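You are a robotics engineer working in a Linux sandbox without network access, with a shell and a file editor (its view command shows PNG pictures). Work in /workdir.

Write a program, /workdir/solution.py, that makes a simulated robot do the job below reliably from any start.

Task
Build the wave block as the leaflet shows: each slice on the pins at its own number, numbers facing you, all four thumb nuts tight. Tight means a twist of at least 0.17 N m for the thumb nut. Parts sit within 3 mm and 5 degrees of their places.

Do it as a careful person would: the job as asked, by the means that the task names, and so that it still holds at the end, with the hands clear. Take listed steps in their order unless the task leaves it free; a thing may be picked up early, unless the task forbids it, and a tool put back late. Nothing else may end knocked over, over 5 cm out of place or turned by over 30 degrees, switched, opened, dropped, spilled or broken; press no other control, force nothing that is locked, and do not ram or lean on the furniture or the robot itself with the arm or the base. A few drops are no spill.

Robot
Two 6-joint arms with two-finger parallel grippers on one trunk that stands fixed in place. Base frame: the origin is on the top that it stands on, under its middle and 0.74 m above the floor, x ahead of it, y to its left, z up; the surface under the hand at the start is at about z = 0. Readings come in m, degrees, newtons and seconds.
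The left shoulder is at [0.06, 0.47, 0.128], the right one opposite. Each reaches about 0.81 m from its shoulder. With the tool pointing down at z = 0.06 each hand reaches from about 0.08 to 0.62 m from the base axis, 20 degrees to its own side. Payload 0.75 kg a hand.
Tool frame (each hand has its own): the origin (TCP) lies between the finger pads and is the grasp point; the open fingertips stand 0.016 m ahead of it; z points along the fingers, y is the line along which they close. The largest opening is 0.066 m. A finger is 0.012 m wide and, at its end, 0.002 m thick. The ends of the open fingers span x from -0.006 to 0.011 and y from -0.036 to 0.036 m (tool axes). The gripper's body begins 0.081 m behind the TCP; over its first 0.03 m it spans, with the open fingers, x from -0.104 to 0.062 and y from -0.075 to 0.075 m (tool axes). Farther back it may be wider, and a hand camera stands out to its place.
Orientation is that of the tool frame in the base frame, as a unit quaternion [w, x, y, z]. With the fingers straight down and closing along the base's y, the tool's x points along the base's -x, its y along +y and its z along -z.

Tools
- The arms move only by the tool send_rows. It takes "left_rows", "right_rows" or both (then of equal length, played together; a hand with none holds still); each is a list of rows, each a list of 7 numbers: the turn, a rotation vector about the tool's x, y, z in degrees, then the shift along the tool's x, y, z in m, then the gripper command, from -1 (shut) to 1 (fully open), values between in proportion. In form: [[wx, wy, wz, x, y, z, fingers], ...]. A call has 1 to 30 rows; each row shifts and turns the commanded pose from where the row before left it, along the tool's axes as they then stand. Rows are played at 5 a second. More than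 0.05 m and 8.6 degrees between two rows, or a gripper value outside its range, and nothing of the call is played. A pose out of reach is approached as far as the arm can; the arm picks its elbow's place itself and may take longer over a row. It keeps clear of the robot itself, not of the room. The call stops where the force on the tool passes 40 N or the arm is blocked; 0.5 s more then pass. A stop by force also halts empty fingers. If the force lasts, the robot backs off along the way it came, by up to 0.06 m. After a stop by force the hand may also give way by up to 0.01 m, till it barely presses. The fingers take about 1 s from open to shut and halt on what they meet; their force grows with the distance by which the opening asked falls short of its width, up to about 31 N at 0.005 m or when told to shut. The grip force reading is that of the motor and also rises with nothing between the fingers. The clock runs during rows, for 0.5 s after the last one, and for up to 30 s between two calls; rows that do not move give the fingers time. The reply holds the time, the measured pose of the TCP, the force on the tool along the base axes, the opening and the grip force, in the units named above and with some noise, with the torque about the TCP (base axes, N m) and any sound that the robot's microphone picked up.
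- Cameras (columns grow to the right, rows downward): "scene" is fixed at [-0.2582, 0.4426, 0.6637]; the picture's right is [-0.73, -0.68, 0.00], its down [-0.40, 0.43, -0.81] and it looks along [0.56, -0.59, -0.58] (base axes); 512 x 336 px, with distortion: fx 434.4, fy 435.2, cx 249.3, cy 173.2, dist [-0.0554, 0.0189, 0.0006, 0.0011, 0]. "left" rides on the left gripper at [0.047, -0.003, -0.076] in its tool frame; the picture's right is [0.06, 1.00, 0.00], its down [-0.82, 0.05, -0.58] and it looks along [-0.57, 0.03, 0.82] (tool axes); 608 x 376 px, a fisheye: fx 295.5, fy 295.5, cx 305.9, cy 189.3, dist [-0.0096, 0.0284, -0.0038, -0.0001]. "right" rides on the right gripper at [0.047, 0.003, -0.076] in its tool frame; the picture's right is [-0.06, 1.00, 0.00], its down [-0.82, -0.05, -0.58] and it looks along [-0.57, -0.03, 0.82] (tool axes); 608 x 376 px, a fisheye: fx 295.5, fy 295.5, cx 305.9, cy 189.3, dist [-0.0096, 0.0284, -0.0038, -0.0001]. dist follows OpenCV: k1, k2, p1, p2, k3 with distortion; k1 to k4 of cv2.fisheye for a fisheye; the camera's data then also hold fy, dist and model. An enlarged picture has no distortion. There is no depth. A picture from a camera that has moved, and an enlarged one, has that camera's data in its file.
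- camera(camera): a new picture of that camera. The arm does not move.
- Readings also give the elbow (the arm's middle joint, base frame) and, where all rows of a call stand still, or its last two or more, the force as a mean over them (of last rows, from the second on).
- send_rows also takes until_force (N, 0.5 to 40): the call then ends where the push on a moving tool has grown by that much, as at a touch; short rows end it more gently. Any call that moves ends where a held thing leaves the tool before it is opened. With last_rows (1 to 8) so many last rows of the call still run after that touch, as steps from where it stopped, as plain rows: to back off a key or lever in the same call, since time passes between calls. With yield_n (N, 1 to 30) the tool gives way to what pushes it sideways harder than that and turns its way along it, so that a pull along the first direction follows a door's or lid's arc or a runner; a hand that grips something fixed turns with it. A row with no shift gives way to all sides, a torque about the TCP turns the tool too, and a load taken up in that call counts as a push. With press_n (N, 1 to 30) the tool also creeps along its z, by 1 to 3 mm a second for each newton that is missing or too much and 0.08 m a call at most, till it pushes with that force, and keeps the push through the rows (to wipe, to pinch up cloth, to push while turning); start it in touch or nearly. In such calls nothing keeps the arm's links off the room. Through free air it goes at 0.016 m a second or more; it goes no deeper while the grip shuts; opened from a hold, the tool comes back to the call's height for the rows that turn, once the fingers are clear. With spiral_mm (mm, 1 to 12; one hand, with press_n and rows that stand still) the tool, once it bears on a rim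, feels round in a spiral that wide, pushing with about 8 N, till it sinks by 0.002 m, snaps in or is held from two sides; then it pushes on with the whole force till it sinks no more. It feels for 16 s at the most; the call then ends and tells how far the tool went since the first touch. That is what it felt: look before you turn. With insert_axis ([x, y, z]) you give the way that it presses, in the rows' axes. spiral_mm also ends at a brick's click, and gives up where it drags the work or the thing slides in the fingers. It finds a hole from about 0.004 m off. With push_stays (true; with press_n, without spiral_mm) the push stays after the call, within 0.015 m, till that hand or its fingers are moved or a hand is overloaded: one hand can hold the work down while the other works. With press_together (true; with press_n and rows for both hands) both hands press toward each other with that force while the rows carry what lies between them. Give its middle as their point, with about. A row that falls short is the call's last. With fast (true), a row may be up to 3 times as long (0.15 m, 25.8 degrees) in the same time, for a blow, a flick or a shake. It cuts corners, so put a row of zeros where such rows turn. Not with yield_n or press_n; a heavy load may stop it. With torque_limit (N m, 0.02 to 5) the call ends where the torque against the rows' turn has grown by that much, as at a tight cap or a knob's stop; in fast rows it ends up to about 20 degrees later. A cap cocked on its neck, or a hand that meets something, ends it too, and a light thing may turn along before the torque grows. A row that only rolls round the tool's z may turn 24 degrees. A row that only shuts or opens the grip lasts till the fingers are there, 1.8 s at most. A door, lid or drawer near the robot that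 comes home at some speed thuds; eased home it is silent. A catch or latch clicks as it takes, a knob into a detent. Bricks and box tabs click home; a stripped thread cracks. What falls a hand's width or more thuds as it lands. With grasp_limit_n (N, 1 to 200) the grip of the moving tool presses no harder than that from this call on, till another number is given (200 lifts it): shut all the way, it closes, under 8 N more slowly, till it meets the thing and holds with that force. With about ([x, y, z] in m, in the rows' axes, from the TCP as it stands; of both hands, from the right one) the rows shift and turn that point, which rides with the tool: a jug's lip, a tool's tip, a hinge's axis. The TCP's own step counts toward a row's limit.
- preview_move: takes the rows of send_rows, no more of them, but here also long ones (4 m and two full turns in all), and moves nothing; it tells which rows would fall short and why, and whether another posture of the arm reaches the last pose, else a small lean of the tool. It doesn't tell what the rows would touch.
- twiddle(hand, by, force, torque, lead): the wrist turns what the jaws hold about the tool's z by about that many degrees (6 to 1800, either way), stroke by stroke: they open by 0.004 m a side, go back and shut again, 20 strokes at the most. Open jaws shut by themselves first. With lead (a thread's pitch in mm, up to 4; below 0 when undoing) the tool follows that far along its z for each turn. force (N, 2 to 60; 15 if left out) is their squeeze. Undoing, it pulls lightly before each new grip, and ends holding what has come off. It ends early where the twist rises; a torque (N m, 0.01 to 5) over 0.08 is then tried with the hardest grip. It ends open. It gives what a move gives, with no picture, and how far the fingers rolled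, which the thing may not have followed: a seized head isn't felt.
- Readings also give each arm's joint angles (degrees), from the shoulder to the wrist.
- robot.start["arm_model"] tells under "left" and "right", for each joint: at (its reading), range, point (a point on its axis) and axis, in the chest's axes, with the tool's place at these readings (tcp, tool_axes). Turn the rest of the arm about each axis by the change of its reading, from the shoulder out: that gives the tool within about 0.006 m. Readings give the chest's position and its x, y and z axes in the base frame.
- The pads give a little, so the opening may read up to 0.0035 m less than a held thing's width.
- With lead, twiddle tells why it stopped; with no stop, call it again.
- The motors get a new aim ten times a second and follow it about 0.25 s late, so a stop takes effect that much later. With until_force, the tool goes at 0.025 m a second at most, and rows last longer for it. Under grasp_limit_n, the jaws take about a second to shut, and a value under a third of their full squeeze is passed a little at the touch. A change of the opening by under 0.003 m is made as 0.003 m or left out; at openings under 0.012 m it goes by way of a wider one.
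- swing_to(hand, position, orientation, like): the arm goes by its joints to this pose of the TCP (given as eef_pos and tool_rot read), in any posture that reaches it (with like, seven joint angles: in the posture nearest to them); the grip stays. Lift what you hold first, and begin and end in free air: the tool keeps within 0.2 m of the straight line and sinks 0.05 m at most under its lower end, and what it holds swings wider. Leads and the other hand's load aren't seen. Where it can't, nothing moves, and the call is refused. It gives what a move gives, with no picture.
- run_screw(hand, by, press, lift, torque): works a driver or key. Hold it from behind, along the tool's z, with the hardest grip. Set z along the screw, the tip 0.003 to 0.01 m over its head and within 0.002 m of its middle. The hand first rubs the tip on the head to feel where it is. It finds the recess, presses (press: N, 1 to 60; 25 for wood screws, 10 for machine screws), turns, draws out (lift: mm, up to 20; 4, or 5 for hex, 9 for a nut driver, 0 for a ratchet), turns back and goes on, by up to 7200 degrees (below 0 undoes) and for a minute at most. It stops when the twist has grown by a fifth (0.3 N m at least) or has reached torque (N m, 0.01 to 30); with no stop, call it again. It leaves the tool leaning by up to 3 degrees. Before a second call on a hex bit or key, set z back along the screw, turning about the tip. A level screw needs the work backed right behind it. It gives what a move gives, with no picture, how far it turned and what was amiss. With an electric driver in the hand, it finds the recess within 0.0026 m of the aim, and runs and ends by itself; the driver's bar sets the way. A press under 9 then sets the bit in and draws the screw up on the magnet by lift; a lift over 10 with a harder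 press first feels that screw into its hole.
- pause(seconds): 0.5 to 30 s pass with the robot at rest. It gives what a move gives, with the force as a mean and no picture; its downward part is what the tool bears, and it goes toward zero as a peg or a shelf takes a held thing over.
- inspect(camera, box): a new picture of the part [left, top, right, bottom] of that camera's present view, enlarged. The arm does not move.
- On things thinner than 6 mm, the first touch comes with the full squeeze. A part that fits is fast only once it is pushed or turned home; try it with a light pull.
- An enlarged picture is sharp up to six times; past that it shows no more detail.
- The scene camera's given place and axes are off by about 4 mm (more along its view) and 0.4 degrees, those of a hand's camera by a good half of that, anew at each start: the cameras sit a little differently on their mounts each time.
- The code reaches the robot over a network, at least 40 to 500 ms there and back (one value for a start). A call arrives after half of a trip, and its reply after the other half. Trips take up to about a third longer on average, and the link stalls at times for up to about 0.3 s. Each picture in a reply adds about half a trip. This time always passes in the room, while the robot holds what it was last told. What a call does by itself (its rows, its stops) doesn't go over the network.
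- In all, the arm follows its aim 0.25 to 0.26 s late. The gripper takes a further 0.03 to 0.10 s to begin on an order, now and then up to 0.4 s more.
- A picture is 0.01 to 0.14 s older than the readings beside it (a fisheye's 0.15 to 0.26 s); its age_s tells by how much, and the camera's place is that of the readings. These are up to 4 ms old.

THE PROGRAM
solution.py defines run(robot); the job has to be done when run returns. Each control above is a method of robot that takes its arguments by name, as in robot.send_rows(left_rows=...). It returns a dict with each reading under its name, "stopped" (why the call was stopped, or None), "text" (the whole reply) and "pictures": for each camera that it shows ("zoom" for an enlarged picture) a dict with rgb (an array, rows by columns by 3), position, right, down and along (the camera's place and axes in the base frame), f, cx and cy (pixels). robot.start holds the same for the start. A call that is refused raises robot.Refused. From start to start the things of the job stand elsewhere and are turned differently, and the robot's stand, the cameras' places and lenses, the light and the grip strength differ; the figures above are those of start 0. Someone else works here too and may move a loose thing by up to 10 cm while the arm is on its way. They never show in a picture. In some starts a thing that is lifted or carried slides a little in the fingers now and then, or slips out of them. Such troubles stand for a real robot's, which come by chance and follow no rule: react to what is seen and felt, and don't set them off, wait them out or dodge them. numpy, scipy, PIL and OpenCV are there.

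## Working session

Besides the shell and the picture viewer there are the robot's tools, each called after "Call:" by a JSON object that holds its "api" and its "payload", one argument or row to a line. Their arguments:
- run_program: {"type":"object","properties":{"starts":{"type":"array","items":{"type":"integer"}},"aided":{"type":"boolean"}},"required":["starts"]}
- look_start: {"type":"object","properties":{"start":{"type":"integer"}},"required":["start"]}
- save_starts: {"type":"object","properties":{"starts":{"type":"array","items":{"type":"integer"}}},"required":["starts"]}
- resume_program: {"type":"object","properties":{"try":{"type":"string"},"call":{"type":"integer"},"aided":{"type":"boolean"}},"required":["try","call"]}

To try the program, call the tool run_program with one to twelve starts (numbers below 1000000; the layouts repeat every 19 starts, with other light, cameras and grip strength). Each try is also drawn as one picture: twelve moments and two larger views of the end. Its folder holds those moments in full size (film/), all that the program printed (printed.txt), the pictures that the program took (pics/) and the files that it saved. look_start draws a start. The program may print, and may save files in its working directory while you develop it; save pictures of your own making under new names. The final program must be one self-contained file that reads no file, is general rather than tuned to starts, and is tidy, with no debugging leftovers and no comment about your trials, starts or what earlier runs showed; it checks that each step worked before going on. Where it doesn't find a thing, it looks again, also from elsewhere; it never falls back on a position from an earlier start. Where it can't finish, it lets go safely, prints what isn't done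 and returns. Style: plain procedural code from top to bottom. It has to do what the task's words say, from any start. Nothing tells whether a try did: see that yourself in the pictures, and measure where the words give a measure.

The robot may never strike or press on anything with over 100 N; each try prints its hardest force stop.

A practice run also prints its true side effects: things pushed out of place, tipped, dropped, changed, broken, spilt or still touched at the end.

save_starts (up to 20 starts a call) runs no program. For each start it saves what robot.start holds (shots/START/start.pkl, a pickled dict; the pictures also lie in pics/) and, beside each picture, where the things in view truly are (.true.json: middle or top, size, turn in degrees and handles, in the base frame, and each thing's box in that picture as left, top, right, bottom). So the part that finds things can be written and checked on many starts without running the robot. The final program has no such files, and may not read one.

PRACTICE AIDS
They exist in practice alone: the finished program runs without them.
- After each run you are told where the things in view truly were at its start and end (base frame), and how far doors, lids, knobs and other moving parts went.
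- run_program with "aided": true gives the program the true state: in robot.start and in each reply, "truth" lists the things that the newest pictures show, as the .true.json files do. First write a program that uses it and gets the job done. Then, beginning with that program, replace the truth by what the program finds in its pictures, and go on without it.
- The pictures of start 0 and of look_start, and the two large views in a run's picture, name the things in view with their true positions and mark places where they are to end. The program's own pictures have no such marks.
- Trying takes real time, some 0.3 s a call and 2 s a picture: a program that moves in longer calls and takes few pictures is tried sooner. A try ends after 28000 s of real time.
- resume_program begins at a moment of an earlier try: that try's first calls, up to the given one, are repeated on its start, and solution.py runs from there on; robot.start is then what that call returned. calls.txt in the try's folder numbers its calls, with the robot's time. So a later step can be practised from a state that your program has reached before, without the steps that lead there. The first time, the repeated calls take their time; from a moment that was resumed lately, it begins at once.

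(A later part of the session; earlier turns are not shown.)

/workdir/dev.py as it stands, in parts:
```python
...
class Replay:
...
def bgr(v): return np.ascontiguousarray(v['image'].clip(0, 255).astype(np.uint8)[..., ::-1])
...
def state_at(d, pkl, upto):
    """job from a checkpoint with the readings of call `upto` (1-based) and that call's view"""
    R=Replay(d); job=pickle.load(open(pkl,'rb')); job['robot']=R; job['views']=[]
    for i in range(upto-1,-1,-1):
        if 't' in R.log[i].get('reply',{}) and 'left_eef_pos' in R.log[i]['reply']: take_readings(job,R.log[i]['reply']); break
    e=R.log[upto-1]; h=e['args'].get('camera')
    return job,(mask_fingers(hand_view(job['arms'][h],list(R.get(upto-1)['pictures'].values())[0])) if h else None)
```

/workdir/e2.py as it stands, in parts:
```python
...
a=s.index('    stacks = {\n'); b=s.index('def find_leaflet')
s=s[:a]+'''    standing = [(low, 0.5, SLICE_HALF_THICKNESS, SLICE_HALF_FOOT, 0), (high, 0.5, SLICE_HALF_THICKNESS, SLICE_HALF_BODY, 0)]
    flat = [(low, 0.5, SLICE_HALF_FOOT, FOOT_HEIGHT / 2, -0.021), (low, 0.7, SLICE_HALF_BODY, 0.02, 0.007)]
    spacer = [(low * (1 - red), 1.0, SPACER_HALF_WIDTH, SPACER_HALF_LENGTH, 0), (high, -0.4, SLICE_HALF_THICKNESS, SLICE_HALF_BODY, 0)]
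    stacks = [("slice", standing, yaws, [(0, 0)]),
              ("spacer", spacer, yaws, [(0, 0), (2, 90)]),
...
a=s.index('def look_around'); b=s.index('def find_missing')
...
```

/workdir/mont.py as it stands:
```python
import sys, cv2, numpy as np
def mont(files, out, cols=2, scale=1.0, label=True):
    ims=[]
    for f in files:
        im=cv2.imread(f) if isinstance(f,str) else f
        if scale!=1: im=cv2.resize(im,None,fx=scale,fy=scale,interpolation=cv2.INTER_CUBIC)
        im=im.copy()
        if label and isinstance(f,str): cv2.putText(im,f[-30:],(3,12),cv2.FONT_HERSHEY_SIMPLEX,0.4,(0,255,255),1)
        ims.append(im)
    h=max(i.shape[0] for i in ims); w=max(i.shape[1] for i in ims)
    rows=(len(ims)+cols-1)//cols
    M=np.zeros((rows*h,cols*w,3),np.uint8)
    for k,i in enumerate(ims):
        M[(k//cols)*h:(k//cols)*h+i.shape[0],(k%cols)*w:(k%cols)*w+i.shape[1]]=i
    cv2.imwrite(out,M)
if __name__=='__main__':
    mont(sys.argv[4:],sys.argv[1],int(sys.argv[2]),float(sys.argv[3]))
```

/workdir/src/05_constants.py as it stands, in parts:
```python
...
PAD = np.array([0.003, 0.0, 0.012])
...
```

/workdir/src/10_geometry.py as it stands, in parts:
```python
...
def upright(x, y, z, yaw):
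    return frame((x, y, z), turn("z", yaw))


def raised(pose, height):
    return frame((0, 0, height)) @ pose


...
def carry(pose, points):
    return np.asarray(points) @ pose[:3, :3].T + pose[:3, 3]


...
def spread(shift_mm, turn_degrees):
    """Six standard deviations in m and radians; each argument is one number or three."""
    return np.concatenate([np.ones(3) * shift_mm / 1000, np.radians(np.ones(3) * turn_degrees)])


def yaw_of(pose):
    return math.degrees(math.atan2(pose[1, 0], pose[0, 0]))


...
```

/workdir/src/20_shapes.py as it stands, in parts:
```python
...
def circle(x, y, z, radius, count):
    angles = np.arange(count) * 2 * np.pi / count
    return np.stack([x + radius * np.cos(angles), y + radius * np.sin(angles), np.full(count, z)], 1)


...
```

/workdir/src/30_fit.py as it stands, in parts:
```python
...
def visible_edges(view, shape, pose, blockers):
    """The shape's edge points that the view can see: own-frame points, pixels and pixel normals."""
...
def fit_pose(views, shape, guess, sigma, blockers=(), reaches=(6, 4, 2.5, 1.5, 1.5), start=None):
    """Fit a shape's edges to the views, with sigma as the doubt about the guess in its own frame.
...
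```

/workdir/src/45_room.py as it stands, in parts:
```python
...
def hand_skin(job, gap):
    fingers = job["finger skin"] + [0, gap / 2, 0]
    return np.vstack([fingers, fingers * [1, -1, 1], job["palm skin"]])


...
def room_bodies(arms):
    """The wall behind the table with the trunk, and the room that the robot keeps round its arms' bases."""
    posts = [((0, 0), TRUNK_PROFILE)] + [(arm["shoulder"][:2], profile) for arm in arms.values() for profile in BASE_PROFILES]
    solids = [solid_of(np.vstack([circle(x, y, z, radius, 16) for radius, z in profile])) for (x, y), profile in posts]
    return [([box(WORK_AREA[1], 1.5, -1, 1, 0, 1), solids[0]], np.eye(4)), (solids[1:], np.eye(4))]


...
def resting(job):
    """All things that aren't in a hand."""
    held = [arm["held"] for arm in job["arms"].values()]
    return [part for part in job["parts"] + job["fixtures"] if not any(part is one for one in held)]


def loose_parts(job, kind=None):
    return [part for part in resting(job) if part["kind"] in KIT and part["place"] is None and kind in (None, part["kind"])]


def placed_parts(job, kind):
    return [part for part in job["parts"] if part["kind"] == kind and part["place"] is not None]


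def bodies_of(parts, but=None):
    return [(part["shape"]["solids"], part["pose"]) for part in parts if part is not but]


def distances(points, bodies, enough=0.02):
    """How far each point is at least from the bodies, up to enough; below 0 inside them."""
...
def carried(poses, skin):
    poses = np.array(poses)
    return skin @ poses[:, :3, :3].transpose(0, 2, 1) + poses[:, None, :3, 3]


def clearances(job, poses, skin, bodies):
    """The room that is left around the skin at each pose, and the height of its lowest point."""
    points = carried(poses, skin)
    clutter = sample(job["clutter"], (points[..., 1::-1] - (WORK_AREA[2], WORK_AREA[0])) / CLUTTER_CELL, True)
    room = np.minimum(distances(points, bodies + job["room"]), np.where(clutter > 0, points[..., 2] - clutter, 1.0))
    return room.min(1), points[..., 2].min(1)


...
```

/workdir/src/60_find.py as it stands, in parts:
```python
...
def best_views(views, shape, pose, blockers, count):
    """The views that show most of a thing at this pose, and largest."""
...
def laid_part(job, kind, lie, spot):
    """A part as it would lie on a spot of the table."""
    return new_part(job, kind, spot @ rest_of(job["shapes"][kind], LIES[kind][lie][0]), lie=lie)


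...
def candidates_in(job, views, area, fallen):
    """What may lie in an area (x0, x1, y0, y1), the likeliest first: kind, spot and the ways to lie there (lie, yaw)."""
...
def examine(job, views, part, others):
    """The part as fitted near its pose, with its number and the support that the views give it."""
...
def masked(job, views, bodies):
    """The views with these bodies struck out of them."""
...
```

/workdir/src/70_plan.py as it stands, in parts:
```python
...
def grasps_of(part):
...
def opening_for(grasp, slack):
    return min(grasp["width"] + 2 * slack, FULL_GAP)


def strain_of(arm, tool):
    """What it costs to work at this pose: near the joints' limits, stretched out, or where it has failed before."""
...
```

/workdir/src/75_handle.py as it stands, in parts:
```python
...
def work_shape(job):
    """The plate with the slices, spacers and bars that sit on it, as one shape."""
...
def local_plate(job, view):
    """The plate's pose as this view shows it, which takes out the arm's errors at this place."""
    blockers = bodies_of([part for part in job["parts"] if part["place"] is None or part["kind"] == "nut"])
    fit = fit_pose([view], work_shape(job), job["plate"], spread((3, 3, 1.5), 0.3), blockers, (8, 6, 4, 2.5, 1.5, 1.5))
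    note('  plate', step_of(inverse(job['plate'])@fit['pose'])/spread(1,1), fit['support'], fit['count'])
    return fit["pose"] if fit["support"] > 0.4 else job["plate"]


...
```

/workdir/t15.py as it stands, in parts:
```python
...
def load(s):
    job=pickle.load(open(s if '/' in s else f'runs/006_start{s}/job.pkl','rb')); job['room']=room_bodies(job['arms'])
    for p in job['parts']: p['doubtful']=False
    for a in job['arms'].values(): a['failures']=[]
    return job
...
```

```bash
cd /workdir && python3 - <<'E'
exec(open('dev.py').read())
R=Replay('runs/021_start105'); a=R.log[930]['file']
import glob
b=sorted(glob.glob('runs/021_start114/pics/0[0-4]*right.png'))
ims=[cv2.imread(a), cv2.resize(cv2.imread('runs/021_start114/pics/000_scene.png'),(608,376)), cv2.resize(cv2.imread('runs/021_start123/pics/000_scene.png'),(608,376))]
print(b)
ims+=[cv2.imread(x) for x in b[10:13]]
cv2.imwrite('v/m.png',np.vstack([np.hstack(ims[i:i+3]) for i in (0,3)]))
E
```

```text
['runs/021_start114/pics/000_right.png', 'runs/021_start114/pics/003_right.png', 'runs/021_start114/pics/006_right.png', 'runs/021_start114/pics/008_right.png', 'runs/021_start114/pics/011_right.png', 'runs/021_start114/pics/013_right.png', 'runs/021_start114/pics/015_right.png', 'runs/021_start114/pics/018_right.png', 'runs/021_start114/pics/020_right.png', 'runs/021_start114/pics/023_right.png', 'runs/021_start114/pics/025_right.png', 'runs/021_start114/pics/027_right.png', 'runs/021_start114/pics/030_right.png', 'runs/021_start114/pics/032_right.png', 'runs/021_start114/pics/035_right.png', 'runs/021_start114/pics/037_right.png']
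```

View /workdir/v/m.png

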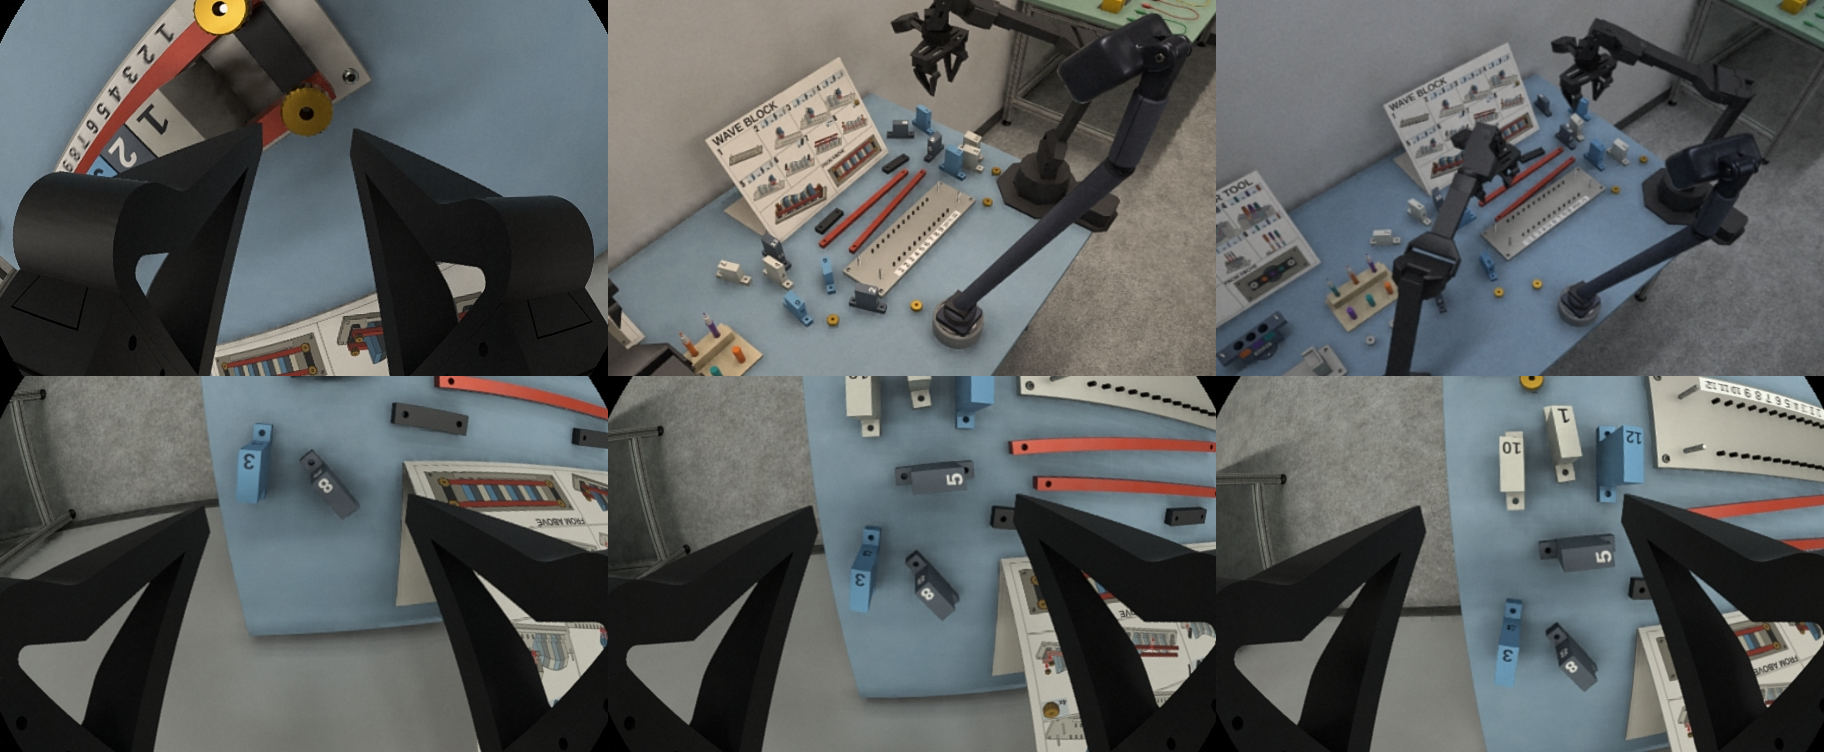

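```bash
cd /workdir && grep -l "preview_move" *.py; for f in $(grep -l "preview_move" x*.py); do echo "# $f"; cat $f; done; grep -l probeB *.py; python3 - <<'E'
exec(open('dev.py').read())
import glob
for r in sorted(glob.glob('runs/02[01]*/job_survey*.pkl')+glob.glob('runs/019*/job_survey*.pkl')):
    job=pickle.load(open(r,'rb'))
    print(r.split('/')[1], [(np.round(p['pose'][:2,3],3).tolist(), round(np.linalg.norm(p['pose'][:2,3]-(0.06,-0.47)),3), round(np.linalg.norm(p['pose'][:2,3]),3)) for p in job['parts'] if p['kind']=='nut' and (np.linalg.norm(p['pose'][:2,3]-(0.06,-0.47))<0.17 or np.linalg.norm(p['pose'][:2,3])<0.16)])
E
```

```text
x8.py
# x8.py
def run(robot):
    import pickle
    job=new_job(robot); out=[]; rng=np.random.default_rng(0)
    def row(a,b,g):
        s=step_of(inverse(a)@b); return [*map(float,np.degrees(s[3:])),*map(float,s[:3]),g]
    for hand,centre,bearings,n in (('right',(0.06,-0.47),(-20,95),700),('left',(0,0),(-10,90),250),('right',(0,0),(-90,10),150)):
        arm=job['arms'][hand]; start=arm['read']; k=0
        while k<n:
            b=rng.uniform(*bearings); d=np.array([math.cos(math.radians(b)),math.sin(math.radians(b)),0])
            z=rng.choice([0.012,0.012,0.04,0.07,0.1,0.14,0.2]); gap=rng.choice([0.022,0.038,0.058]); g=grip_for(gap)
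            axes=pointing(b+rng.choice([0,rng.uniform(-180,180),rng.uniform(-60,60)]),rng.choice([0,0,12,25,40,52,-12,-25]))
            near=frame(np.array([*centre,z])+d*(0.1 if centre[0] else 0.05)-axes@PAD,axes); far=frame(d*0.15)@near
            if straight_line(arm,far,near,10,2.0) is None or joints_for(arm,far,2.0) is None: continue
            k+=1
            try: t=robot.preview_move(**{hand+'_rows':[row(start,raised(far,0.25-z),g),row(raised(far,0.25-z),far,g),row(far,near,g)]})['text']
            except robot.Refused as e: t='REFUSED '+str(e)
            out.append((hand,centre,far,near,gap,t))
    pickle.dump(out,open('probe.pkl','wb'))
t37.py
t38.py
t39.py
019_start102 [([0.029, -0.148], np.float64(0.324), np.float64(0.151))]
019_start103 [([0.171, -0.405], np.float64(0.129), np.float64(0.44)), ([0.174, -0.467], np.float64(0.115), np.float64(0.498))]
019_start105 [([0.116, 0.017], np.float64(0.49), np.float64(0.117))]
019_start107 [([0.105, -0.336], np.float64(0.141), np.float64(0.352))]
019_start108 [([0.139, -0.049], np.float64(0.428), np.float64(0.148)), ([0.205, -0.419], np.float64(0.153), np.float64(0.466))]
019_start109 [([0.056, 0.145], np.float64(0.615), np.float64(0.156))]
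019_start110 [([0.112, 0.069], np.float64(0.542), np.float64(0.132))]
019_start111 [([0.103, 0.088], np.float64(0.56), np.float64(0.135))]
019_start112 []
019_start96 [([0.102, 0.032], np.float64(0.504), np.float64(0.106)), ([0.061, -0.327], np.float64(0.143), np.float64(0.333)), ([0.183, -0.463], np.float64(0.124), np.float64(0.498))]
019_start97 [([0.122, -0.012], np.float64(0.462), np.float64(0.123)), ([0.136, 0.058], np.float64(0.534), np.float64(0.148)), ([0.208, -0.415], np.float64(0.158), np.float64(0.465)), ([0.143, -0.36], np.float64(0.138), np.float64(0.388))]
019_start98 [([0.106, 0.005], np.float64(0.477), np.float64(0.106)), ([0.153, -0.356], np.float64(0.147), np.float64(0.388)), ([0.045, 0.148], np.float64(0.619), np.float64(0.155))]
020_start0 [([0.092, 0.012], np.float64(0.483), np.float64(0.093)), ([0.135, -0.341], np.float64(0.149), np.float64(0.367)), ([0.176, -0.456], np.float64(0.116), np.float64(0.488))]
020_start12 [([0.105, -0.336], np.float64(0.141), np.float64(0.352))]
020_start3 [([0.105, 0.005], np.float64(0.477), np.float64(0.105)), ([0.152, -0.357], np.float64(0.146), np.float64(0.388)), ([0.045, 0.147], np.float64(0.618), np.float64(0.154))]
020_start7 [([0.03, -0.148], np.float64(0.324), np.float64(0.151))]
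021_start102 [([0.028, -0.148], np.float64(0.324), np.float64(0.15))]
021_start105 [([0.116, 0.017], np.float64(0.49), np.float64(0.118))]
021_start108 [([0.139, -0.049], np.float64(0.428), np.float64(0.147)), ([0.204, -0.419], np.float64(0.153), np.float64(0.466))]
021_start109 [([0.057, 0.144], np.float64(0.614), np.float64(0.155))]
021_start111 [([0.103, 0.088], np.float64(0.56), np.float64(0.135))]
021_start114 [([0.092, 0.012], np.float64(0.483), np.float64(0.093)), ([0.134, -0.342], np.float64(0.148), np.float64(0.367)), ([0.177, -0.456], np.float64(0.117), np.float64(0.489))]
021_start118 [([0.127, 0.046], np.float64(0.521), np.float64(0.135))]
021_start119 [([0.154, 0.004], np.float64(0.483), np.float64(0.154))]
021_start120 []
021_start123 [([0.114, 0.033], np.float64(0.506), np.float64(0.119)), ([0.222, -0.495], np.float64(0.164), np.float64(0.543))]
021_start97 [([0.122, -0.012], np.float64(0.462), np.float64(0.122)), ([0.136, 0.058], np.float64(0.533), np.float64(0.148)), ([0.208, -0.415], np.float64(0.158), np.float64(0.465)), ([0.143, -0.36], np.float64(0.138), np.float64(0.388))]
021_start98 [([0.106, 0.005], np.float64(0.477), np.float64(0.106)), ([0.153, -0.356], np.float64(0.147), np.float64(0.387)), ([0.045, 0.148], np.float64(0.618), np.float64(0.155))]
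```

```bash
cd /workdir && cat t39.py; grep -h "plan a nut" runs/019_start103/notes.txt runs/019_start96/notes.txt runs/021_start114/notes.txt| cut -c1-120; ls runs/021_start114/*.pkl | tail -30 | tr '\n' ' '; grep "refit a nut" runs/021_start114/notes.txt | cut -c1-120
```

```text
exec(open('dev.py').read())
B=pickle.load(open('probeB.pkl','rb'))
tab={}
for hand,c,tool,gap,bl in B:
    if c[0]==0: continue
    p=carry(tool,PAD); d=p[:2]-c; r=float(np.linalg.norm(d)); b=math.degrees(math.atan2(d[1],d[0]))
    yaw=round((math.degrees(math.atan2(tool[1,1],tool[0,1]))-90-b+180)%360-180); lean=round(math.degrees(math.asin(-(turn('z',-(yaw+b))@tool[:3,2])[0])))
    if abs(yaw)<25: tab.setdefault((lean,round(p[2]*1000)),[]).append('%d%s/g%d/y%d'%(r*1000,'' if bl else '+',gap*1000,yaw))
for k in sorted(tab): print(k,sorted(set(tab[k]))[:9])
[446] plan a nut [0.17 0.14] cost 0.40 seat [0.24 0.  ] [('left', 0, 24)]
[508] plan a nut [ 0.17 -0.47] cost 13.87 table [ 0.36 -0.12] [('right', 40, 24)]
[521] plan a nut [ 0.36 -0.12] cost 1.34 seat [ 0.3 -0.3] [('right', 0, 24)]
[667] plan a nut [0.18 0.04] cost 0.54 seat [0.3 0. ] [('left', 0, 24)]
[736] plan a nut [ 0.17 -0.41] cost 7.37 table [ 0.14 -0.02] [('right', 25, 24)]
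[748] plan a nut [ 0.14 -0.02] cost 7.03 table [ 0.14 -0.04] [('right', 25, 24)]
[765] plan a nut [ 0.14 -0.04] cost 1.34 seat [ 0.24 -0.3 ] [('right', 0, 24)]
[441] plan a nut [0.1  0.03] cost 6.43 table [0.14 0.02] [('right', 25, 24)]
[455] plan a nut [0.14 0.02] cost 0.50 seat [0.25 0.01] [('left', 0, 24)]
[527] plan a nut [ 0.18 -0.46] cost 8.80 table [0.16 0.02] [('right', 25, 24)]
[541] plan a nut [0.16 0.02] cost 1.27 seat [ 0.31 -0.29] [('right', 0, 24)]
[675] plan a nut [0.19 0.15] cost 0.41 seat [0.31 0.01] [('left', 0, 24)]
[746] plan a nut [ 0.06 -0.33] cost 6.64 table [ 0.16 -0.02] [('right', 25, 24)]
[762] plan a nut [ 0.16 -0.02] cost 1.12 seat [ 0.25 -0.29] [('right', 0, 24)]
[484] plan a nut [0.09 0.01] cost 9.08 table [0.14 0.1 ] [('left', 40, 24)]
[499] plan a nut [0.14 0.1 ] cost 0.46 seat [0.19 0.  ] [('left', 0, 24)]
[569] plan a nut [ 0.17 -0.46] cost inf
[569] plan a nut [0.21 0.14] cost 4.93 table [0.34 0.  ] [('left', 0, 24)]
[581] plan a nut [ 0.17 -0.46] cost inf
[581] plan a nut [ 0.34 -0.  ] cost 1.22 seat [ 0.25 -0.3 ] [('right', 0, 24)]
[717] plan a nut [ 0.13 -0.34] cost 7.11 table [ 0.34 -0.04] [('right', 12, 24)]
[730] plan a nut [ 0.34 -0.04] cost 0.35 seat [0.26 0.  ] [('right', 0, 24)]
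[804] plan a nut [ 0.17 -0.46] cost inf
[804] plan a nut [ 0.17 -0.46] cost inf
runs/021_start114/job_bar0_454.pkl runs/021_start114/job_bar1_484.pkl runs/021_start114/job_nut0_569.pkl runs/021_start114/job_nut1_717.pkl runs/021_start114/job_nut2_804.pkl runs/021_start114/job_slice0_77.pkl runs/021_start114/job_slice10_369.pkl runs/021_start114/job_slice11_386.pkl runs/021_start114/job_slice1_98.pkl runs/021_start114/job_slice2_116.pkl runs/021_start114/job_slice3_152.pkl runs/021_start114/job_slice4_172.pkl runs/021_start114/job_slice5_210.pkl runs/021_start114/job_slice6_244.pkl runs/021_start114/job_slice7_267.pkl runs/021_start114/job_slice8_302.pkl runs/021_start114/job_slice9_333.pkl runs/021_start114/job_spacer0_406.pkl runs/021_start114/job_spacer1_427.pkl runs/021_start114/job_survey_56.pkl runs/021_start114/job_threaded_517.pkl runs/021_start114/job_threaded_602.pkl runs/021_start114/job_threaded_746.pkl runs/021_start114/job_tightened_569.pkl runs/021_start114/job_tightened_717.pkl runs/021_start114/job_tightened_804.pkl runs/021_start114/job_tightened_829.pkl runs/021_start114/job_tightened_872.pkl runs/021_start114/job_tightened_892.pkl runs/021_start114/log.pkl [59]   refit a nut [-2.92 -1.08 -0.24] 0.04 0.81 80 80
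[79]   refit a nut [-0.69 -0.79  0.28] -0.01 0.81 77 80
[79]   refit a nut [ 0.02 -0.81  0.2 ] -0.07 0.76 83 83
[134]   refit a nut [0. 0. 0.] 0.00 0.00 0 0
[134]   refit a nut [-0.14  0.62  0.04] 0.05 0.70 70 82
[175]   refit a nut [-0.42  0.38  0.18] -0.02 0.75 86 86
[190]   refit a nut [0. 0. 0.] 0.00 0.00 0 0
[190]   refit a nut [-0.26 -0.62 -0.03] -0.14 0.55 37 85
[227]   refit a nut [0. 0. 0.] 0.00 0.00 0 0
[227]   refit a nut [0.6  0.03 0.11] 0.11 0.71 36 85
[270]   refit a nut [ 0.51 -0.23  0.18] 0.01 0.88 34 83
[283]   refit a nut [0. 0. 0.] 0.00 0.00 0 0
[283]   refit a nut [-0.62  0.28  0.25] 0.17 0.68 56 83
[304]   refit a nut [-0.04  0.6   0.1 ] -0.07 0.82 82 82
[314]   refit a nut [-1.84 -0.24  0.06] -0.01 0.77 79 80
[349]   refit a nut [0. 0. 0.] 0.00 0.00 0 0
[349]   refit a nut [0.14 0.24 0.22] 0.07 0.74 78 80
[371]   refit a nut [0. 0. 0.] -0.00 0.00 0 0
[487]   refit a nut [-0.17 -0.35  0.15] -0.17 0.81 79 79
[492]   refit a nut [ 0.33 -0.23  0.96] 0.04 0.84 77 78
[501]   refit a nut [ 0.49 -0.44  0.8 ] 0.07 0.78 80 80
[501]   refit a nut [ 0.5   0.27 -0.09] 0.13 0.69 80 80
[505]   refit a nut [-0.09 -0.13  0.28] -0.11 0.71 80 80
[571]   refit a nut [ 0.09 -0.03  0.18] -0.26 0.74 80 80
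[574]   refit a nut [-0.32 -0.13  0.42] -0.10 0.75 80 80
[584]   refit a nut [-1.2   1.03 -0.32] -0.08 0.64 80 80
[589]   refit a nut [ 0.03 -0.37  0.21] -0.17 0.64 80 80
[719]   refit a nut [-1.6  -1.72  0.39] 0.01 0.81 76 76
[723]   refit a nut [-0.51 -0.98  0.64] 1.41 0.73 77 77
[732]   refit a nut [-0.12 -0.35  0.32] -0.09 0.70 80 80
[735]   refit a nut [-0.41 -0.04  0.32] -0.58 0.67 80 80
```

```bash
cd /workdir && python3 t39.py | cut -c1-200 | head -60; python3 - <<'E'
exec(open('dev.py').read())
job=pickle.load(open('runs/021_start114/job_nut2_804.pkl','rb'))
p=loose_parts(job,'nut')[0]; print(p['pose'][:3,3]); a=job['arms']['right']; print(a['shoulder'])
gs=grasps_of(p); bodies=bodies_of(resting(job),p)
rows=[]
for g in gs:
    t=p['pose']@g['pose']; s=strain_of(a,t); sk=hand_skin(job,opening_for(g,0.004))
    room,low=clearances(job,[t],sk,bodies)
    own=distances(carried([t],sk),[(p['shape']['solids'],p['pose'])]).min()
    rows.append((room[0],low[0],own,s,g['lean'],yaw_of(t)))
for r in sorted(rows,reverse=True)[:10]: print(np.round(np.array(r)*[1000,1000,1000,1,1,1],1))
E
```

```text
(-25, 100) ['100+/g22/y-7', '100+/g22/y0', '100+/g58/y0', '100+/g58/y5', '100+/g58/y9', '99+/g22/y0']
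(-25, 140) ['100+/g22/y0', '100+/g22/y1', '100+/g38/y0', '100+/g38/y14', '100+/g58/y-16', '100+/g58/y0', '99+/g22/y0', '99+/g38/y8']
(-25, 200) ['100+/g22/y0', '100+/g38/y-14', '100+/g38/y-20', '100+/g38/y0', '100+/g58/y0', '99+/g58/y-8']
(-12, 70) ['119/g22/y0', '119/g58/y0', '120/g22/y0', '122/g38/y0', '124/g22/y10', '124/g38/y0', '128/g22/y20', '131/g22/y22']
(-12, 100) ['100+/g22/y0', '100+/g38/y-15', '100+/g38/y-7', '100+/g58/y0']
(-12, 140) ['100+/g22/y0', '100+/g38/y0', '100+/g58/y-6', '99+/g22/y0']
(-12, 200) ['100+/g22/y-10', '100+/g22/y-20', '100+/g22/y0', '100+/g38/y0', '99+/g22/y0', '99+/g38/y-16', '99+/g38/y0', '99+/g58/y0']
(0, 40) ['117/g38/y0', '121/g22/y0', '121/g58/y0', '122/g38/y0', '122/g38/y9', '123/g22/y0', '123/g38/y0', '123/g58/y0', '125/g22/y0']
(0, 70) ['108/g22/y-14', '112/g58/y0', '114/g22/y-11', '114/g22/y-12', '116/g38/y0', '116/g58/y0', '118/g22/y0', '119/g38/y0', '119/g58/y0']
(0, 100) ['100+/g22/y-18', '100+/g22/y0', '100+/g22/y21', '100+/g38/y0', '100+/g38/y12', '100+/g58/y-20', '100+/g58/y0', '100+/g58/y10', '100+/g58/y17']
(0, 140) ['100+/g22/y-2', '100+/g22/y0', '100+/g38/y-16', '100+/g38/y-7', '100+/g38/y0', '100+/g58/y0', '99+/g22/y14', '99+/g38/y-2', '99+/g58/y0']
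(0, 200) ['100+/g22/y0', '100+/g22/y8', '100+/g38/y-14', '100+/g38/y0', '100+/g58/y0', '100+/g58/y21', '100+/g58/y4', '99+/g22/y0', '99+/g22/y6']
(12, 12) ['114/g22/y-5', '114/g58/y0', '115/g58/y0', '116/g22/y-3', '116/g58/y0', '117/g22/y0', '117/g38/y0', '117/g58/y0', '118/g22/y-12']
(12, 40) ['113/g38/y-7', '115/g58/y0', '116/g22/y0', '116/g58/y0', '119/g22/y0', '119/g58/y0', '120/g22/y0', '121/g38/y-15', '123/g38/y-14']
(12, 70) ['112/g22/y0', '112/g58/y0', '114/g58/y0', '119/g22/y0', '119/g38/y0', '121/g58/y0']
(12, 100) ['100+/g22/y-3', '100+/g22/y0', '100+/g38/y0', '100+/g58/y0', '99+/g22/y0', '99+/g38/y-16', '99+/g58/y12']
(12, 140) ['100+/g22/y0', '100+/g38/y0', '100+/g58/y0']
(12, 200) ['100+/g22/y10', '100+/g38/y0', '100+/g58/y0', '99+/g22/y0']
(25, 12) ['105/g22/y0', '107/g38/y0', '107/g58/y0', '107/g58/y6', '109/g22/y0', '109/g38/y0', '109/g58/y0', '110/g22/y0', '111/g58/y0']
(25, 40) ['113/g38/y-7', '113/g38/y0', '114/g22/y2', '114/g38/y0', '116/g38/y0', '119/g22/y0', '119/g58/y2', '129/g58/y-22']
(25, 70) ['114/g58/y0', '115/g58/y0', '116/g38/y-1', '117/g22/y0', '117/g58/y0', '121/g22/y23', '122/g58/y-9', '124/g38/y-9', '126/g22/y-12']
(25, 100) ['100+/g22/y-13', '100+/g22/y0', '100+/g38/y-13', '100+/g38/y17', '100+/g58/y0', '100+/g58/y2', '99+/g22/y-12', '99+/g22/y0', '99+/g58/y0']
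(25, 140) ['100+/g22/y0', '100+/g58/y-20', '100+/g58/y0', '100+/g58/y22', '99+/g22/y0', '99+/g58/y0']
(25, 200) ['100+/g22/y-9', '100+/g22/y0', '100+/g38/y0', '100+/g58/y0', '99+/g58/y0']
(40, 12) ['107/g22/y-15', '116/g38/y22']
(40, 40) ['125/g38/y-18']
(40, 70) ['118/g22/y-17', '122/g22/y21', '127/g22/y16']
(40, 140) ['100+/g22/y-20', '99+/g38/y-18']
(40, 200) ['100+/g22/y17']
[ 0.17 -0.46  0.  ]
[ 0.06 -0.47  0.13]
[   2.     4.3    4.2    0.    40.  -165.3]
[  1.4   4.3   4.6   0.   40.  179.7]
[ -1.9   4.    4.4   inf -40.   14.7]
[ -2.    4.    4.6   inf -40.   -0.3]
[ -3.2   4.3   4.2   0.1  40.  164.7]
[  -5.1    4.3    4.3    0.1   40.  -150.3]
[ -7.1   4.    4.4   inf -40.  -15.3]
[ -7.1   4.5   4.6   0.1  25.  179.7]
[  -7.8    4.5    4.3    0.1   25.  -165.3]
[ -9.1   4.    4.3   inf -40.   29.7]
```

```bash
cd /workdir && python3 - <<'E'
exec(open('dev.py').read())
job=pickle.load(open('runs/021_start114/job_nut2_804.pkl','rb'))
B=pickle.load(open('probeB.pkl','rb'))
def test(profiles):
    global BASE_PROFILES
    BASE_PROFILES=profiles; room=room_bodies(job['arms']); tab={}
    for hand,c,tool,gap,bl in B:
        if c[0]==0 or not bl: continue
        p=carry(tool,PAD); d=p[:2]-c; b=math.degrees(math.atan2(d[1],d[0]))
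        if p[2]>0.08: continue
        lean=round(math.degrees(math.acos(-tool[2,2]))); out=np.sign(-(tool[:2,2]@d))
        tab.setdefault((round(p[2]*1000/10)*10,int(lean*out)//10*10),[]).append(distances(carry(tool,hand_skin(job,gap)),room[1:],0.05).min()*1000)
    for k in sorted(tab): print(k,len(tab[k]),np.round(np.percentile(tab[k],[0,25,50,75,100])))
test(BASE_PROFILES)
E
```

```text
(10, -60) 1 [-4. -4. -4. -4. -4.]
(10, -30) 1 [-7. -7. -7. -7. -7.]
(10, 10) 32 [-19. -16. -12.  -6.   3.]
(10, 20) 34 [-17. -10.  -8.  -6.   3.]
(10, 40) 13 [-14.  -7.  -5.  -4.  -0.]
(10, 50) 5 [-7. -6. -5.  1.  4.]
(40, -40) 2 [-7. -7. -7. -7. -7.]
(40, -30) 3 [-7. -4. -2.  0.  2.]
(40, -20) 3 [-5. -3. -2.  1.  4.]
(40, 0) 25 [-38. -13. -11.  -5.   5.]
(40, 10) 17 [-18. -10.  -8.  -4.   3.]
(40, 20) 16 [-12. -10.  -8.  -5.   4.]
(40, 40) 4 [-9. -7. -4. -2.  1.]
(40, 50) 2 [-13. -10.  -7.  -4.  -1.]
(70, -60) 2 [-6. -4. -1.  1.  4.]
(70, -40) 3 [-13. -11. -10.  -2.   5.]
(70, -30) 6 [-21. -16. -12.  -7.  -3.]
(70, -20) 15 [-29. -27. -21.  -6.  -3.]
(70, 0) 23 [-25. -15. -12.  -5.   7.]
(70, 10) 15 [-17. -10.  -8.  -4.   3.]
(70, 20) 12 [-10. -10.  -7.  -6.   8.]
(70, 40) 8 [-14.  -9.  -6.   3.   8.]
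(70, 50) 3 [-1. -0.  1.  3.  5.]
```

```bash
cd /workdir && python3 - <<'E'
exec(open('dev.py').read())
job=pickle.load(open('runs/021_start114/job_nut2_804.pkl','rb'))
B=pickle.load(open('probeB.pkl','rb')); room=job['room']; tab={}; tab2={}
for hand,c,tool,gap,bl in B:
    if c[0]==0 or not bl: continue
    p=carry(tool,PAD); d=p[:2]-c; b=math.degrees(math.atan2(d[1],d[0]))
    if p[2]>0.08: continue
    yaw=round((math.degrees(math.atan2(tool[1,1],tool[0,1]))-90-b+180)%360-180)
    v=distances(carry(tool,hand_skin(job,gap)),room[1:],0.05).min()*1000
    tab.setdefault(int(b//10*10),[]).append(v); tab2.setdefault((int(abs(yaw)//20*20),round(gap*1000)),[]).append(v)
for k in sorted(tab): print(k,len(tab[k]),np.round(np.percentile(tab[k],[0,25,50,75,100])))
for k in sorted(tab2): print(k,len(tab2[k]),np.round(np.percentile(tab2[k],[0,25,50,75,100])))
E
```

```text
-20 25 [-38. -11.  -7.  -3.   5.]
-10 21 [-21.  -9.  -7.  -4.   2.]
0 20 [-17. -12.  -9.  -5.   1.]
10 24 [-19. -12.  -9.  -5.   6.]
20 31 [-26. -11.  -7.  -4.   8.]
30 18 [-29.  -8.  -6.   2.   7.]
40 29 [-28. -11.  -7.  -5.   5.]
50 13 [-28. -15. -11.  -6.   8.]
60 17 [-16. -12. -10.  -4.   4.]
70 22 [-25. -16. -13.  -6.  -0.]
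80 20 [-19. -12.  -8.  -5.   4.]
90 5 [-25. -19. -11.  -5.  -2.]
(0, 22) 37 [-28. -18. -12. -10.  -3.]
(0, 38) 29 [-26. -15. -11.  -9.  -5.]
(0, 58) 38 [-29. -13. -11.  -7.  -4.]
(20, 22) 9 [-21. -10.  -8.  -4.  -0.]
(20, 38) 8 [-11.  -9.  -7.  -4.   2.]
(20, 58) 12 [-17. -15.  -8.  -6.  -1.]
(40, 22) 16 [-21.  -3.  -1.   2.   8.]
(40, 38) 16 [-12.  -8.  -5.  -4.   4.]
(40, 58) 19 [-17. -12.  -7.  -5.   1.]
(60, 22) 6 [-1.  1.  2.  4.  7.]
(60, 38) 9 [-9. -5. -4. -0.  5.]
(60, 58) 3 [-5. -5. -5. -4. -4.]
(80, 22) 8 [-7. -6. -5.  2.  6.]
(80, 38) 5 [-7. -7. -6. -5.  4.]
(80, 58) 1 [-9. -9. -9. -9. -9.]
(100, 22) 2 [-2. -0.  1.  2.  3.]
(100, 38) 9 [-5. -3.  1.  2.  3.]
(100, 58) 3 [-10.  -8.  -7.  -6.  -6.]
(120, 22) 3 [-17. -15. -13.  -4.   4.]
(120, 38) 4 [-14.  -8.  -3.  -0.   0.]
(120, 58) 3 [-10.  -9.  -8.  -8.  -8.]
(140, 22) 1 [-15. -15. -15. -15. -15.]
(140, 38) 2 [-10. -10.  -9.  -9.  -9.]
(160, 22) 1 [-18. -18. -18. -18. -18.]
(160, 58) 1 [-38. -38. -38. -38. -38.]
```

```bash
cd /workdir && cat dev.py | sed -n 1,60p; cat > t46.py <<'E'
exec(open('dev.py').read())
d='runs/021_start98'; pk=d+'/job_again_488.pkl'
views=[state_at(d,pk,c)[1] for c in (482,484,486,488)]; job=state_at(d,pk,488)[0]
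job['parts']=[p for p in job['parts'] if not p['lie']]
point=(0.045,0.148); area=(point[0]-.3,point[0]+.3,point[1]-.3,point[1]+.3)
mv=masked(job,views,bodies_of(job['parts']))
for kind,spot,ways in candidates_in(job,mv,area,True):
    if kind!='nut': continue
    rs=[examine(job,mv,laid_part(job,kind,lie,spot@upright(0,0,0,yaw)),job['parts']+job['fixtures']) for lie,yaw in ways]
    print(spot[:2,3],len(best_views(mv,rs[0]['shape'],rs[0]['pose'],bodies_of(job['parts']+job['fixtures']),4)),[round(r['support'],2) for r in rs])
E
python3 t46.py
```

```text
# exec this: loads src + replay robot
import sys, glob, pickle, json, time, build
from mont import mont
for _f in sorted(glob.glob('/workdir/src/*.py')): exec(compile(open(_f).read(), _f, 'exec'))
if 'run' not in globals(): run = None
ECHO = True
exec(open('/workdir/devlog.py').read())
np.set_printoptions(precision=2, suppress=True, linewidth=200)
class End(BaseException): pass
class Replay:
    class Refused(Exception): pass
    def __init__(s, d, upto=None):
        L = pickle.load(open(d + '/log.pkl', 'rb')); s.log = L['log'][:upto]; s.start = L['start']; s.i = 0; s.d = d
        files = sorted(glob.glob(d + '/pics/*.png'), key=lambda f: int(f.split('/')[-1].split('_')[0]))
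        for c, p in s.start['pictures'].items():
            g = [f for f in files if f.endswith('_%s.png' % c)]
            if g: p['rgb'] = cv2.imread(g[0])[..., ::-1]
        files = [f for f in files if '/000_' not in f]; n = sum(len(e['reply']['pictures']) for e in L['log'] if 'reply' in e); files = files[len(files) - n:]; k = 0
        for e in L['log']:
            if 'reply' in e and e['reply']['pictures']: e['file'] = files[k]; k += 1
    def get(s, i):
        e = s.log[i]; r = dict(e['reply']); r['pictures'] = {c: dict(p, rgb=cv2.imread(e['file'])[..., ::-1]) for c, p in r['pictures'].items()}; return r
    def __getattr__(s, name):
        def f(**k):
            if s.i >= len(s.log): raise End('end of log')
            e = s.log[s.i]
            if e['call'] != name: raise End('diverged at %d: %s vs logged %s' % (s.i, name, e['call']))
            s.i += 1; _LOG.append(0)
            if 'refused' in e: raise s.Refused(e['refused'])
            return s.get(s.i - 1)
        return f
def bgr(v): return np.ascontiguousarray(v['image'].clip(0, 255).astype(np.uint8)[..., ::-1])
def draw(v, items, scale=1, blockers=(), mask=False):
    im = bgr(v)
    if mask: im[v['clear'] == 0, 2] = np.minimum(im[v['clear'] == 0, 2].astype(int) + 50, 255)
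    im = cv2.resize(im, None, fx=scale, fy=scale, interpolation=cv2.INTER_CUBIC)
    for shape, pose in items:
        for u in visible_edges(v, shape, pose, blockers)[1]: cv2.circle(im, tuple(int(round(a * 16)) for a in (u + 0.5) * scale - 0.5), 12, (0, 255, 0), -1, cv2.LINE_AA, 4)
    return im
def truth_of(s):
    """true slice poses by number, spacers, bars for layout s"""
    out={}
    for f in glob.glob(f'/workdir/shots/{s%19}/pics/*.true.json'):
        for t in json.load(open(f))['things']: out[(t['name'],*t['centre'])]=t
    return list(out.values())
def true_slices(s):
    T=[t for t in json.load(open(glob.glob(f'/workdir/shots/{s%19}/pics/*scene*.true.json')[0]))['things'] if t['name']=='contour slice']
    return {i+1:upright(*t['centre'][:2],0,t['yaw']) for i,t in enumerate(T)} if len(T)==12 else None

def state_at(d, pkl, upto):
    """job from a checkpoint with the readings of call `upto` (1-based) and that call's view"""
    R=Replay(d); job=pickle.load(open(pkl,'rb')); job['robot']=R; job['views']=[]
    for i in range(upto-1,-1,-1):
        if 't' in R.log[i].get('reply',{}) and 'left_eef_pos' in R.log[i]['reply']: take_readings(job,R.log[i]['reply']); break
    e=R.log[upto-1]; h=e['args'].get('camera')
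    return job,(mask_fingers(hand_view(job['arms'][h],list(R.get(upto-1)['pictures'].values())[0])) if h else None)
[0.05 0.21] 4 [0.71, 0.42, 0.32, 0.47, 0.46, 0.48, 0.45, 0.52, 0.5, 0.44, 0.48, 0.38, 0.44, 0.41, 0.46, 0.37, 0.36, 0.51, 0.47, 0.43]
[0.34 0.32] 1 [0.41, 0.34, 0.4, 0.81, 0.6, 0.51, 0.44, 0.46, 0.51, 0.39, 0.37, 0.34, 0.82, 0.81, 0.59, 0.23, 0.28, 0.34, 0.37, 0.32]
[0.34 0.32] 1 [0.41, 0.47, 0.4, 0.81, 0.59, 0.51, 0.46, 0.47, 0.53, 0.41, 0.38, 0.32, 0.83, 0.81, 0.6, 0.44, 0.29, 0.34, 0.38, 0.33]
```

```bash
cd /workdir && cat > t47.py <<'E'
exec(open('dev.py').read())
d='runs/021_start105'; pk=d+'/job_tightened_931.pkl'
job,view=state_at(d,pk,931)
nuts=placed_parts(job,'nut'); nut=min(nuts,key=lambda n:np.linalg.norm(n['pose'][:3,3]-view['tool'][:3,3]))
goal=local_plate(job,view)@nut['place']; bl=bodies_of(job['parts']+job['fixtures'],nut)
for dz in (0,0.002,0.004,0.006):
  for reaches in ((6,4,2.5,1.5,1.5),(10,8,6,4,2.5,1.5,1.5)):
    f=fit_pose([view],nut['shape'],raised(goal,dz),spread(2,2),bl,reaches); print(dz,f['support'],(f['pose']-goal)[:3,3]*1000)
im=cv2.resize(bgr(view),None,fx=5,fy=5,interpolation=cv2.INTER_CUBIC)
for q in visible_edges(view,nut['shape'],goal,bl)[1]: cv2.circle(im,tuple(int(x) for x in (q+0.5)*5),2,(0,255,0),-1)
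for q in visible_edges(view,work_shape(job),local_plate(job,view),[])[1]: cv2.circle(im,tuple(int(x) for x in (q+0.5)*5),2,(255,0,255),-1)
cv2.imwrite('v/m.png',im[:900,700:2100])
E
python3 t47.py
```

```text
[0]   plate [ 0.11 -2.41  0.37 -0.42 -0.18 -0.12] 0.46 159
0 0.18009005646420584 [ 0.35 -0.03 -0.38]
0 0.19175863808823693 [-0.12  2.12 -0.62]
0.002 0.26561050688979176 [0.62 0.25 3.  ]
0.002 0.2803220622969881 [0.63 0.23 3.13]
0.004 0.2791784816996503 [0.47 0.52 4.14]
0.004 0.5797687800632116 [ 2.13 -1.47  8.78]
0.006 0.2609111183649161 [ 1.16 -0.89  6.77]
0.006 0.628218887150165 [ 1.74 -1.1   9.75]
[0]   plate [ 0.11 -2.41  0.37 -0.42 -0.18 -0.12] 0.46 159
```

View /workdir/v/m.png

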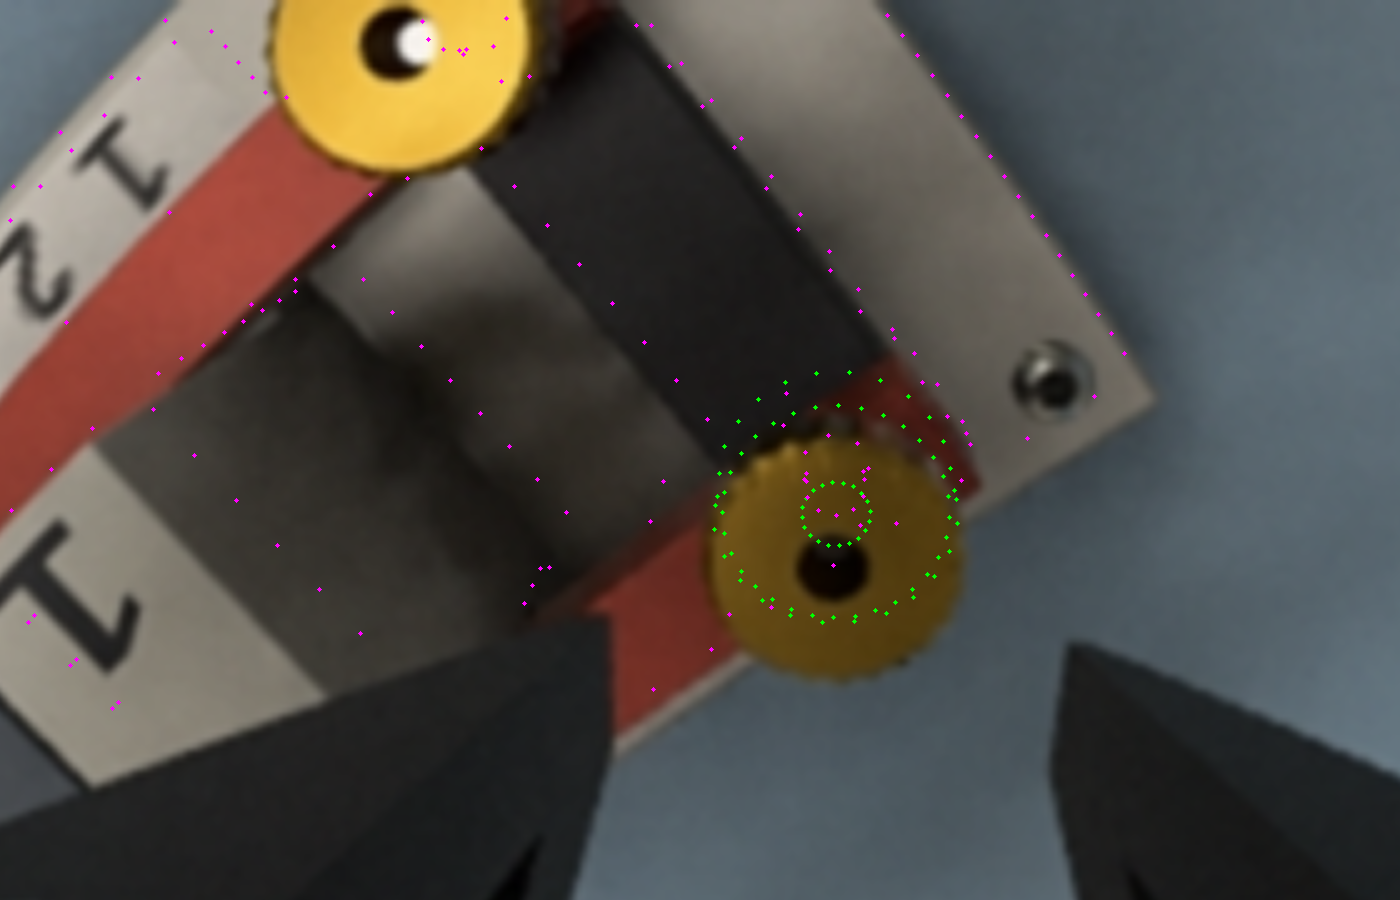

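```bash
cd /workdir && sed -n '673,734p' runs/021_start105/notes.txt | grep -v "back\|settle" | cut -c1-140; sed -n '877,887p' runs/021_start105/notes.txt | cut -c1-140; ls runs/021_start105/film | tr '\n' ' '
```

```text
[716] gripped a nut left 21.30 24.00 [ 0.69  0.75 -2.19 -0.29 -0.   -0.06]
[716] nut left stroke 135 [-64.78  37.64  65.01   4.41  73.53 -32.07]
[720]   hold [ 0.01 -0.15  0.64  1.21  0.39  0.  ] 0.84 54 [0 0 0]
[720]   plate [ 1.21 -0.27  0.21 -0.13  0.02  0.16] 0.68 158
[721]   off [  0.55   0.56 -12.68  -0.25   0.26  -0.11]
[722]   off [  0.22  -0.6  -11.75   0.11   0.15   0.34]
[723]   enter [-1.51 -4.7   6.2   5.7 ]
[725]   pulled 3.73 [ 2.6  -1.85 -0.59] [ 2.25 -2.37  6.49] [ -2.7   2.6 -21.5] 0.02
[726]   hold [-0.03 -0.09 -2.3  -1.2   0.24  0.01] 0.88 54 [0 0 0]
[726] checkpoint threaded
[730]   stroke 102.30 21.30 [ 0.71 -1.27  1.09] 0.06
[732]   stroke 102.99 21.30 [ 0.42 -1.26  0.55] 0.01
[734]   stroke 102.89 21.30 [ 0.33 -1.16  0.74] -0.01
[737]   stroke 101.95 21.50 [-1.55 -1.71  1.55] 0.09
[740]   stroke 102.32 21.30 [ 0.03 -1.39  1.2 ] 0.01
[742]   stroke 102.74 21.30 [-0.17 -1.4   0.61] 0.07
[744]   stroke 103.05 21.30 [ 0.42 -1.31  0.59] -0.01
[746]   stroke 102.88 21.30 [-0.06 -1.5   0.49] 0.03
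[748]   stroke 102.68 21.30 [-0.37 -1.42  0.23] 0.03
[750]   stroke 102.82 21.30 [ 0.23 -1.38  0.47] 0.06
[752]   stroke 102.80 21.30 [-0.56 -1.5   0.11] 0.02
[754]   stroke 103.03 21.30 [ 0.12 -1.41  1.39] 0.05
[757]   stroke 102.17 21.50 [-1.38 -1.54  1.6 ] 0.03
[759]   stroke 102.89 21.50 [-1.36 -1.63  0.06] 0.08
[761]   stroke 102.67 21.30 [ 0.22 -1.5   0.91] 0.18
[763] stopped: stopped in row 4 (left hand): the torque grew by the amount asked; the commanded pose is now the measured one
[763]   stroke -7.34 21.30 [0.13 0.11 0.93] -0.18
[766]    twist -30.32 [-0.12 -0.16  0.24] [-3.2  6.6 -0.6] 23.00 [298.8    5.62  66.56]
[767]    twist -26.12 [-0.01  0.11  0.14] [-1.6  2.9  0.5] 22.80 [299.1    5.47  66.56]
[768]    twist -21.92 [0.15 0.1  0.12] [-0.4  0.9  2.5] 22.60 [299.2    5.39  66.55]
[769]    twist -17.41 [-0.26 -0.06  0.04] [-4.8  9.1 -0.1] 22.40 [299.21   5.4   66.94]
[770]    twist -12.81 [-0.08 -0.13 -0.15] [-2.   4.3 -0.3] 21.90 [299.21   5.49  66.98]
[771]    twist -9.47 [0.23 0.13 0.06] [ 1.9 -5.9  5.3] 21.50 [299.42   5.22  66.92]
[772]    twist -6.45 [-0.22 -0.06  0.3 ] [-0.9  1.9  0.4] 21.30 [299.4    5.12  66.92]
[773]    twist -2.58 [-0.2  -0.11  0.26] [-0.4  2.6  0.1] 21.30 [299.39   5.2   66.94]
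[774]    twist 1.17 [-0.21 -0.1   0.33] [-1.3  2.4 -0.2] 21.30 [299.37   5.17  66.86]
[775]    twist 5.05 [ 0.   -0.01  0.36] [-2.1  3.5 -0.1] 21.30 [299.27   5.27  66.84]
[778]   plate [0.68 1.   2.5  0.23 0.24 0.1 ] 0.55 182
[778]   seated a nut [-0.55 -0.63  4.06 -0.92 -1.15 -0.01] 0.70 79
[778] checkpoint tightened
[920] checkpoint tightened
[921]    settle 0 [ 0.5   0.84 -0.4 ] 0.38
[922]    settle 0 [ 0.41 -0.01  0.92] 0.25
[924]    settle 0 [-2.08  0.5  -3.8 ] 1.20
[925]    settle 1 [-0.07 -0.05  0.89] 0.22
[926]   back [-0.05 -0.35  0.49] 0.02
[927]    twist -30.05 [0.21 0.04 0.38] [ 2.4 -4.9  0.5] 22.40 [299.63   5.08  66.87]
[928]    twist -25.51 [0.21 0.1  0.31] [ 2.7 -8.2  3.7] 22.60 [299.96   4.83  66.72]
[931]   plate [ 0.11 -2.41  0.37 -0.42 -0.18 -0.12] 0.46 159
[931]   seated a nut [ 0.24 -0.26 -0.38  0.    0.33 -0.14] 0.18 80
[931] checkpoint tightened
00_0s.png 01_48s.png 02_96s.png 03_157s.png 04_247s.png 05_344s.png 06_535s.png 07_704s.png 08_875s.png 09_1077s.png 10_1260s.png 11_1501s.png 
```

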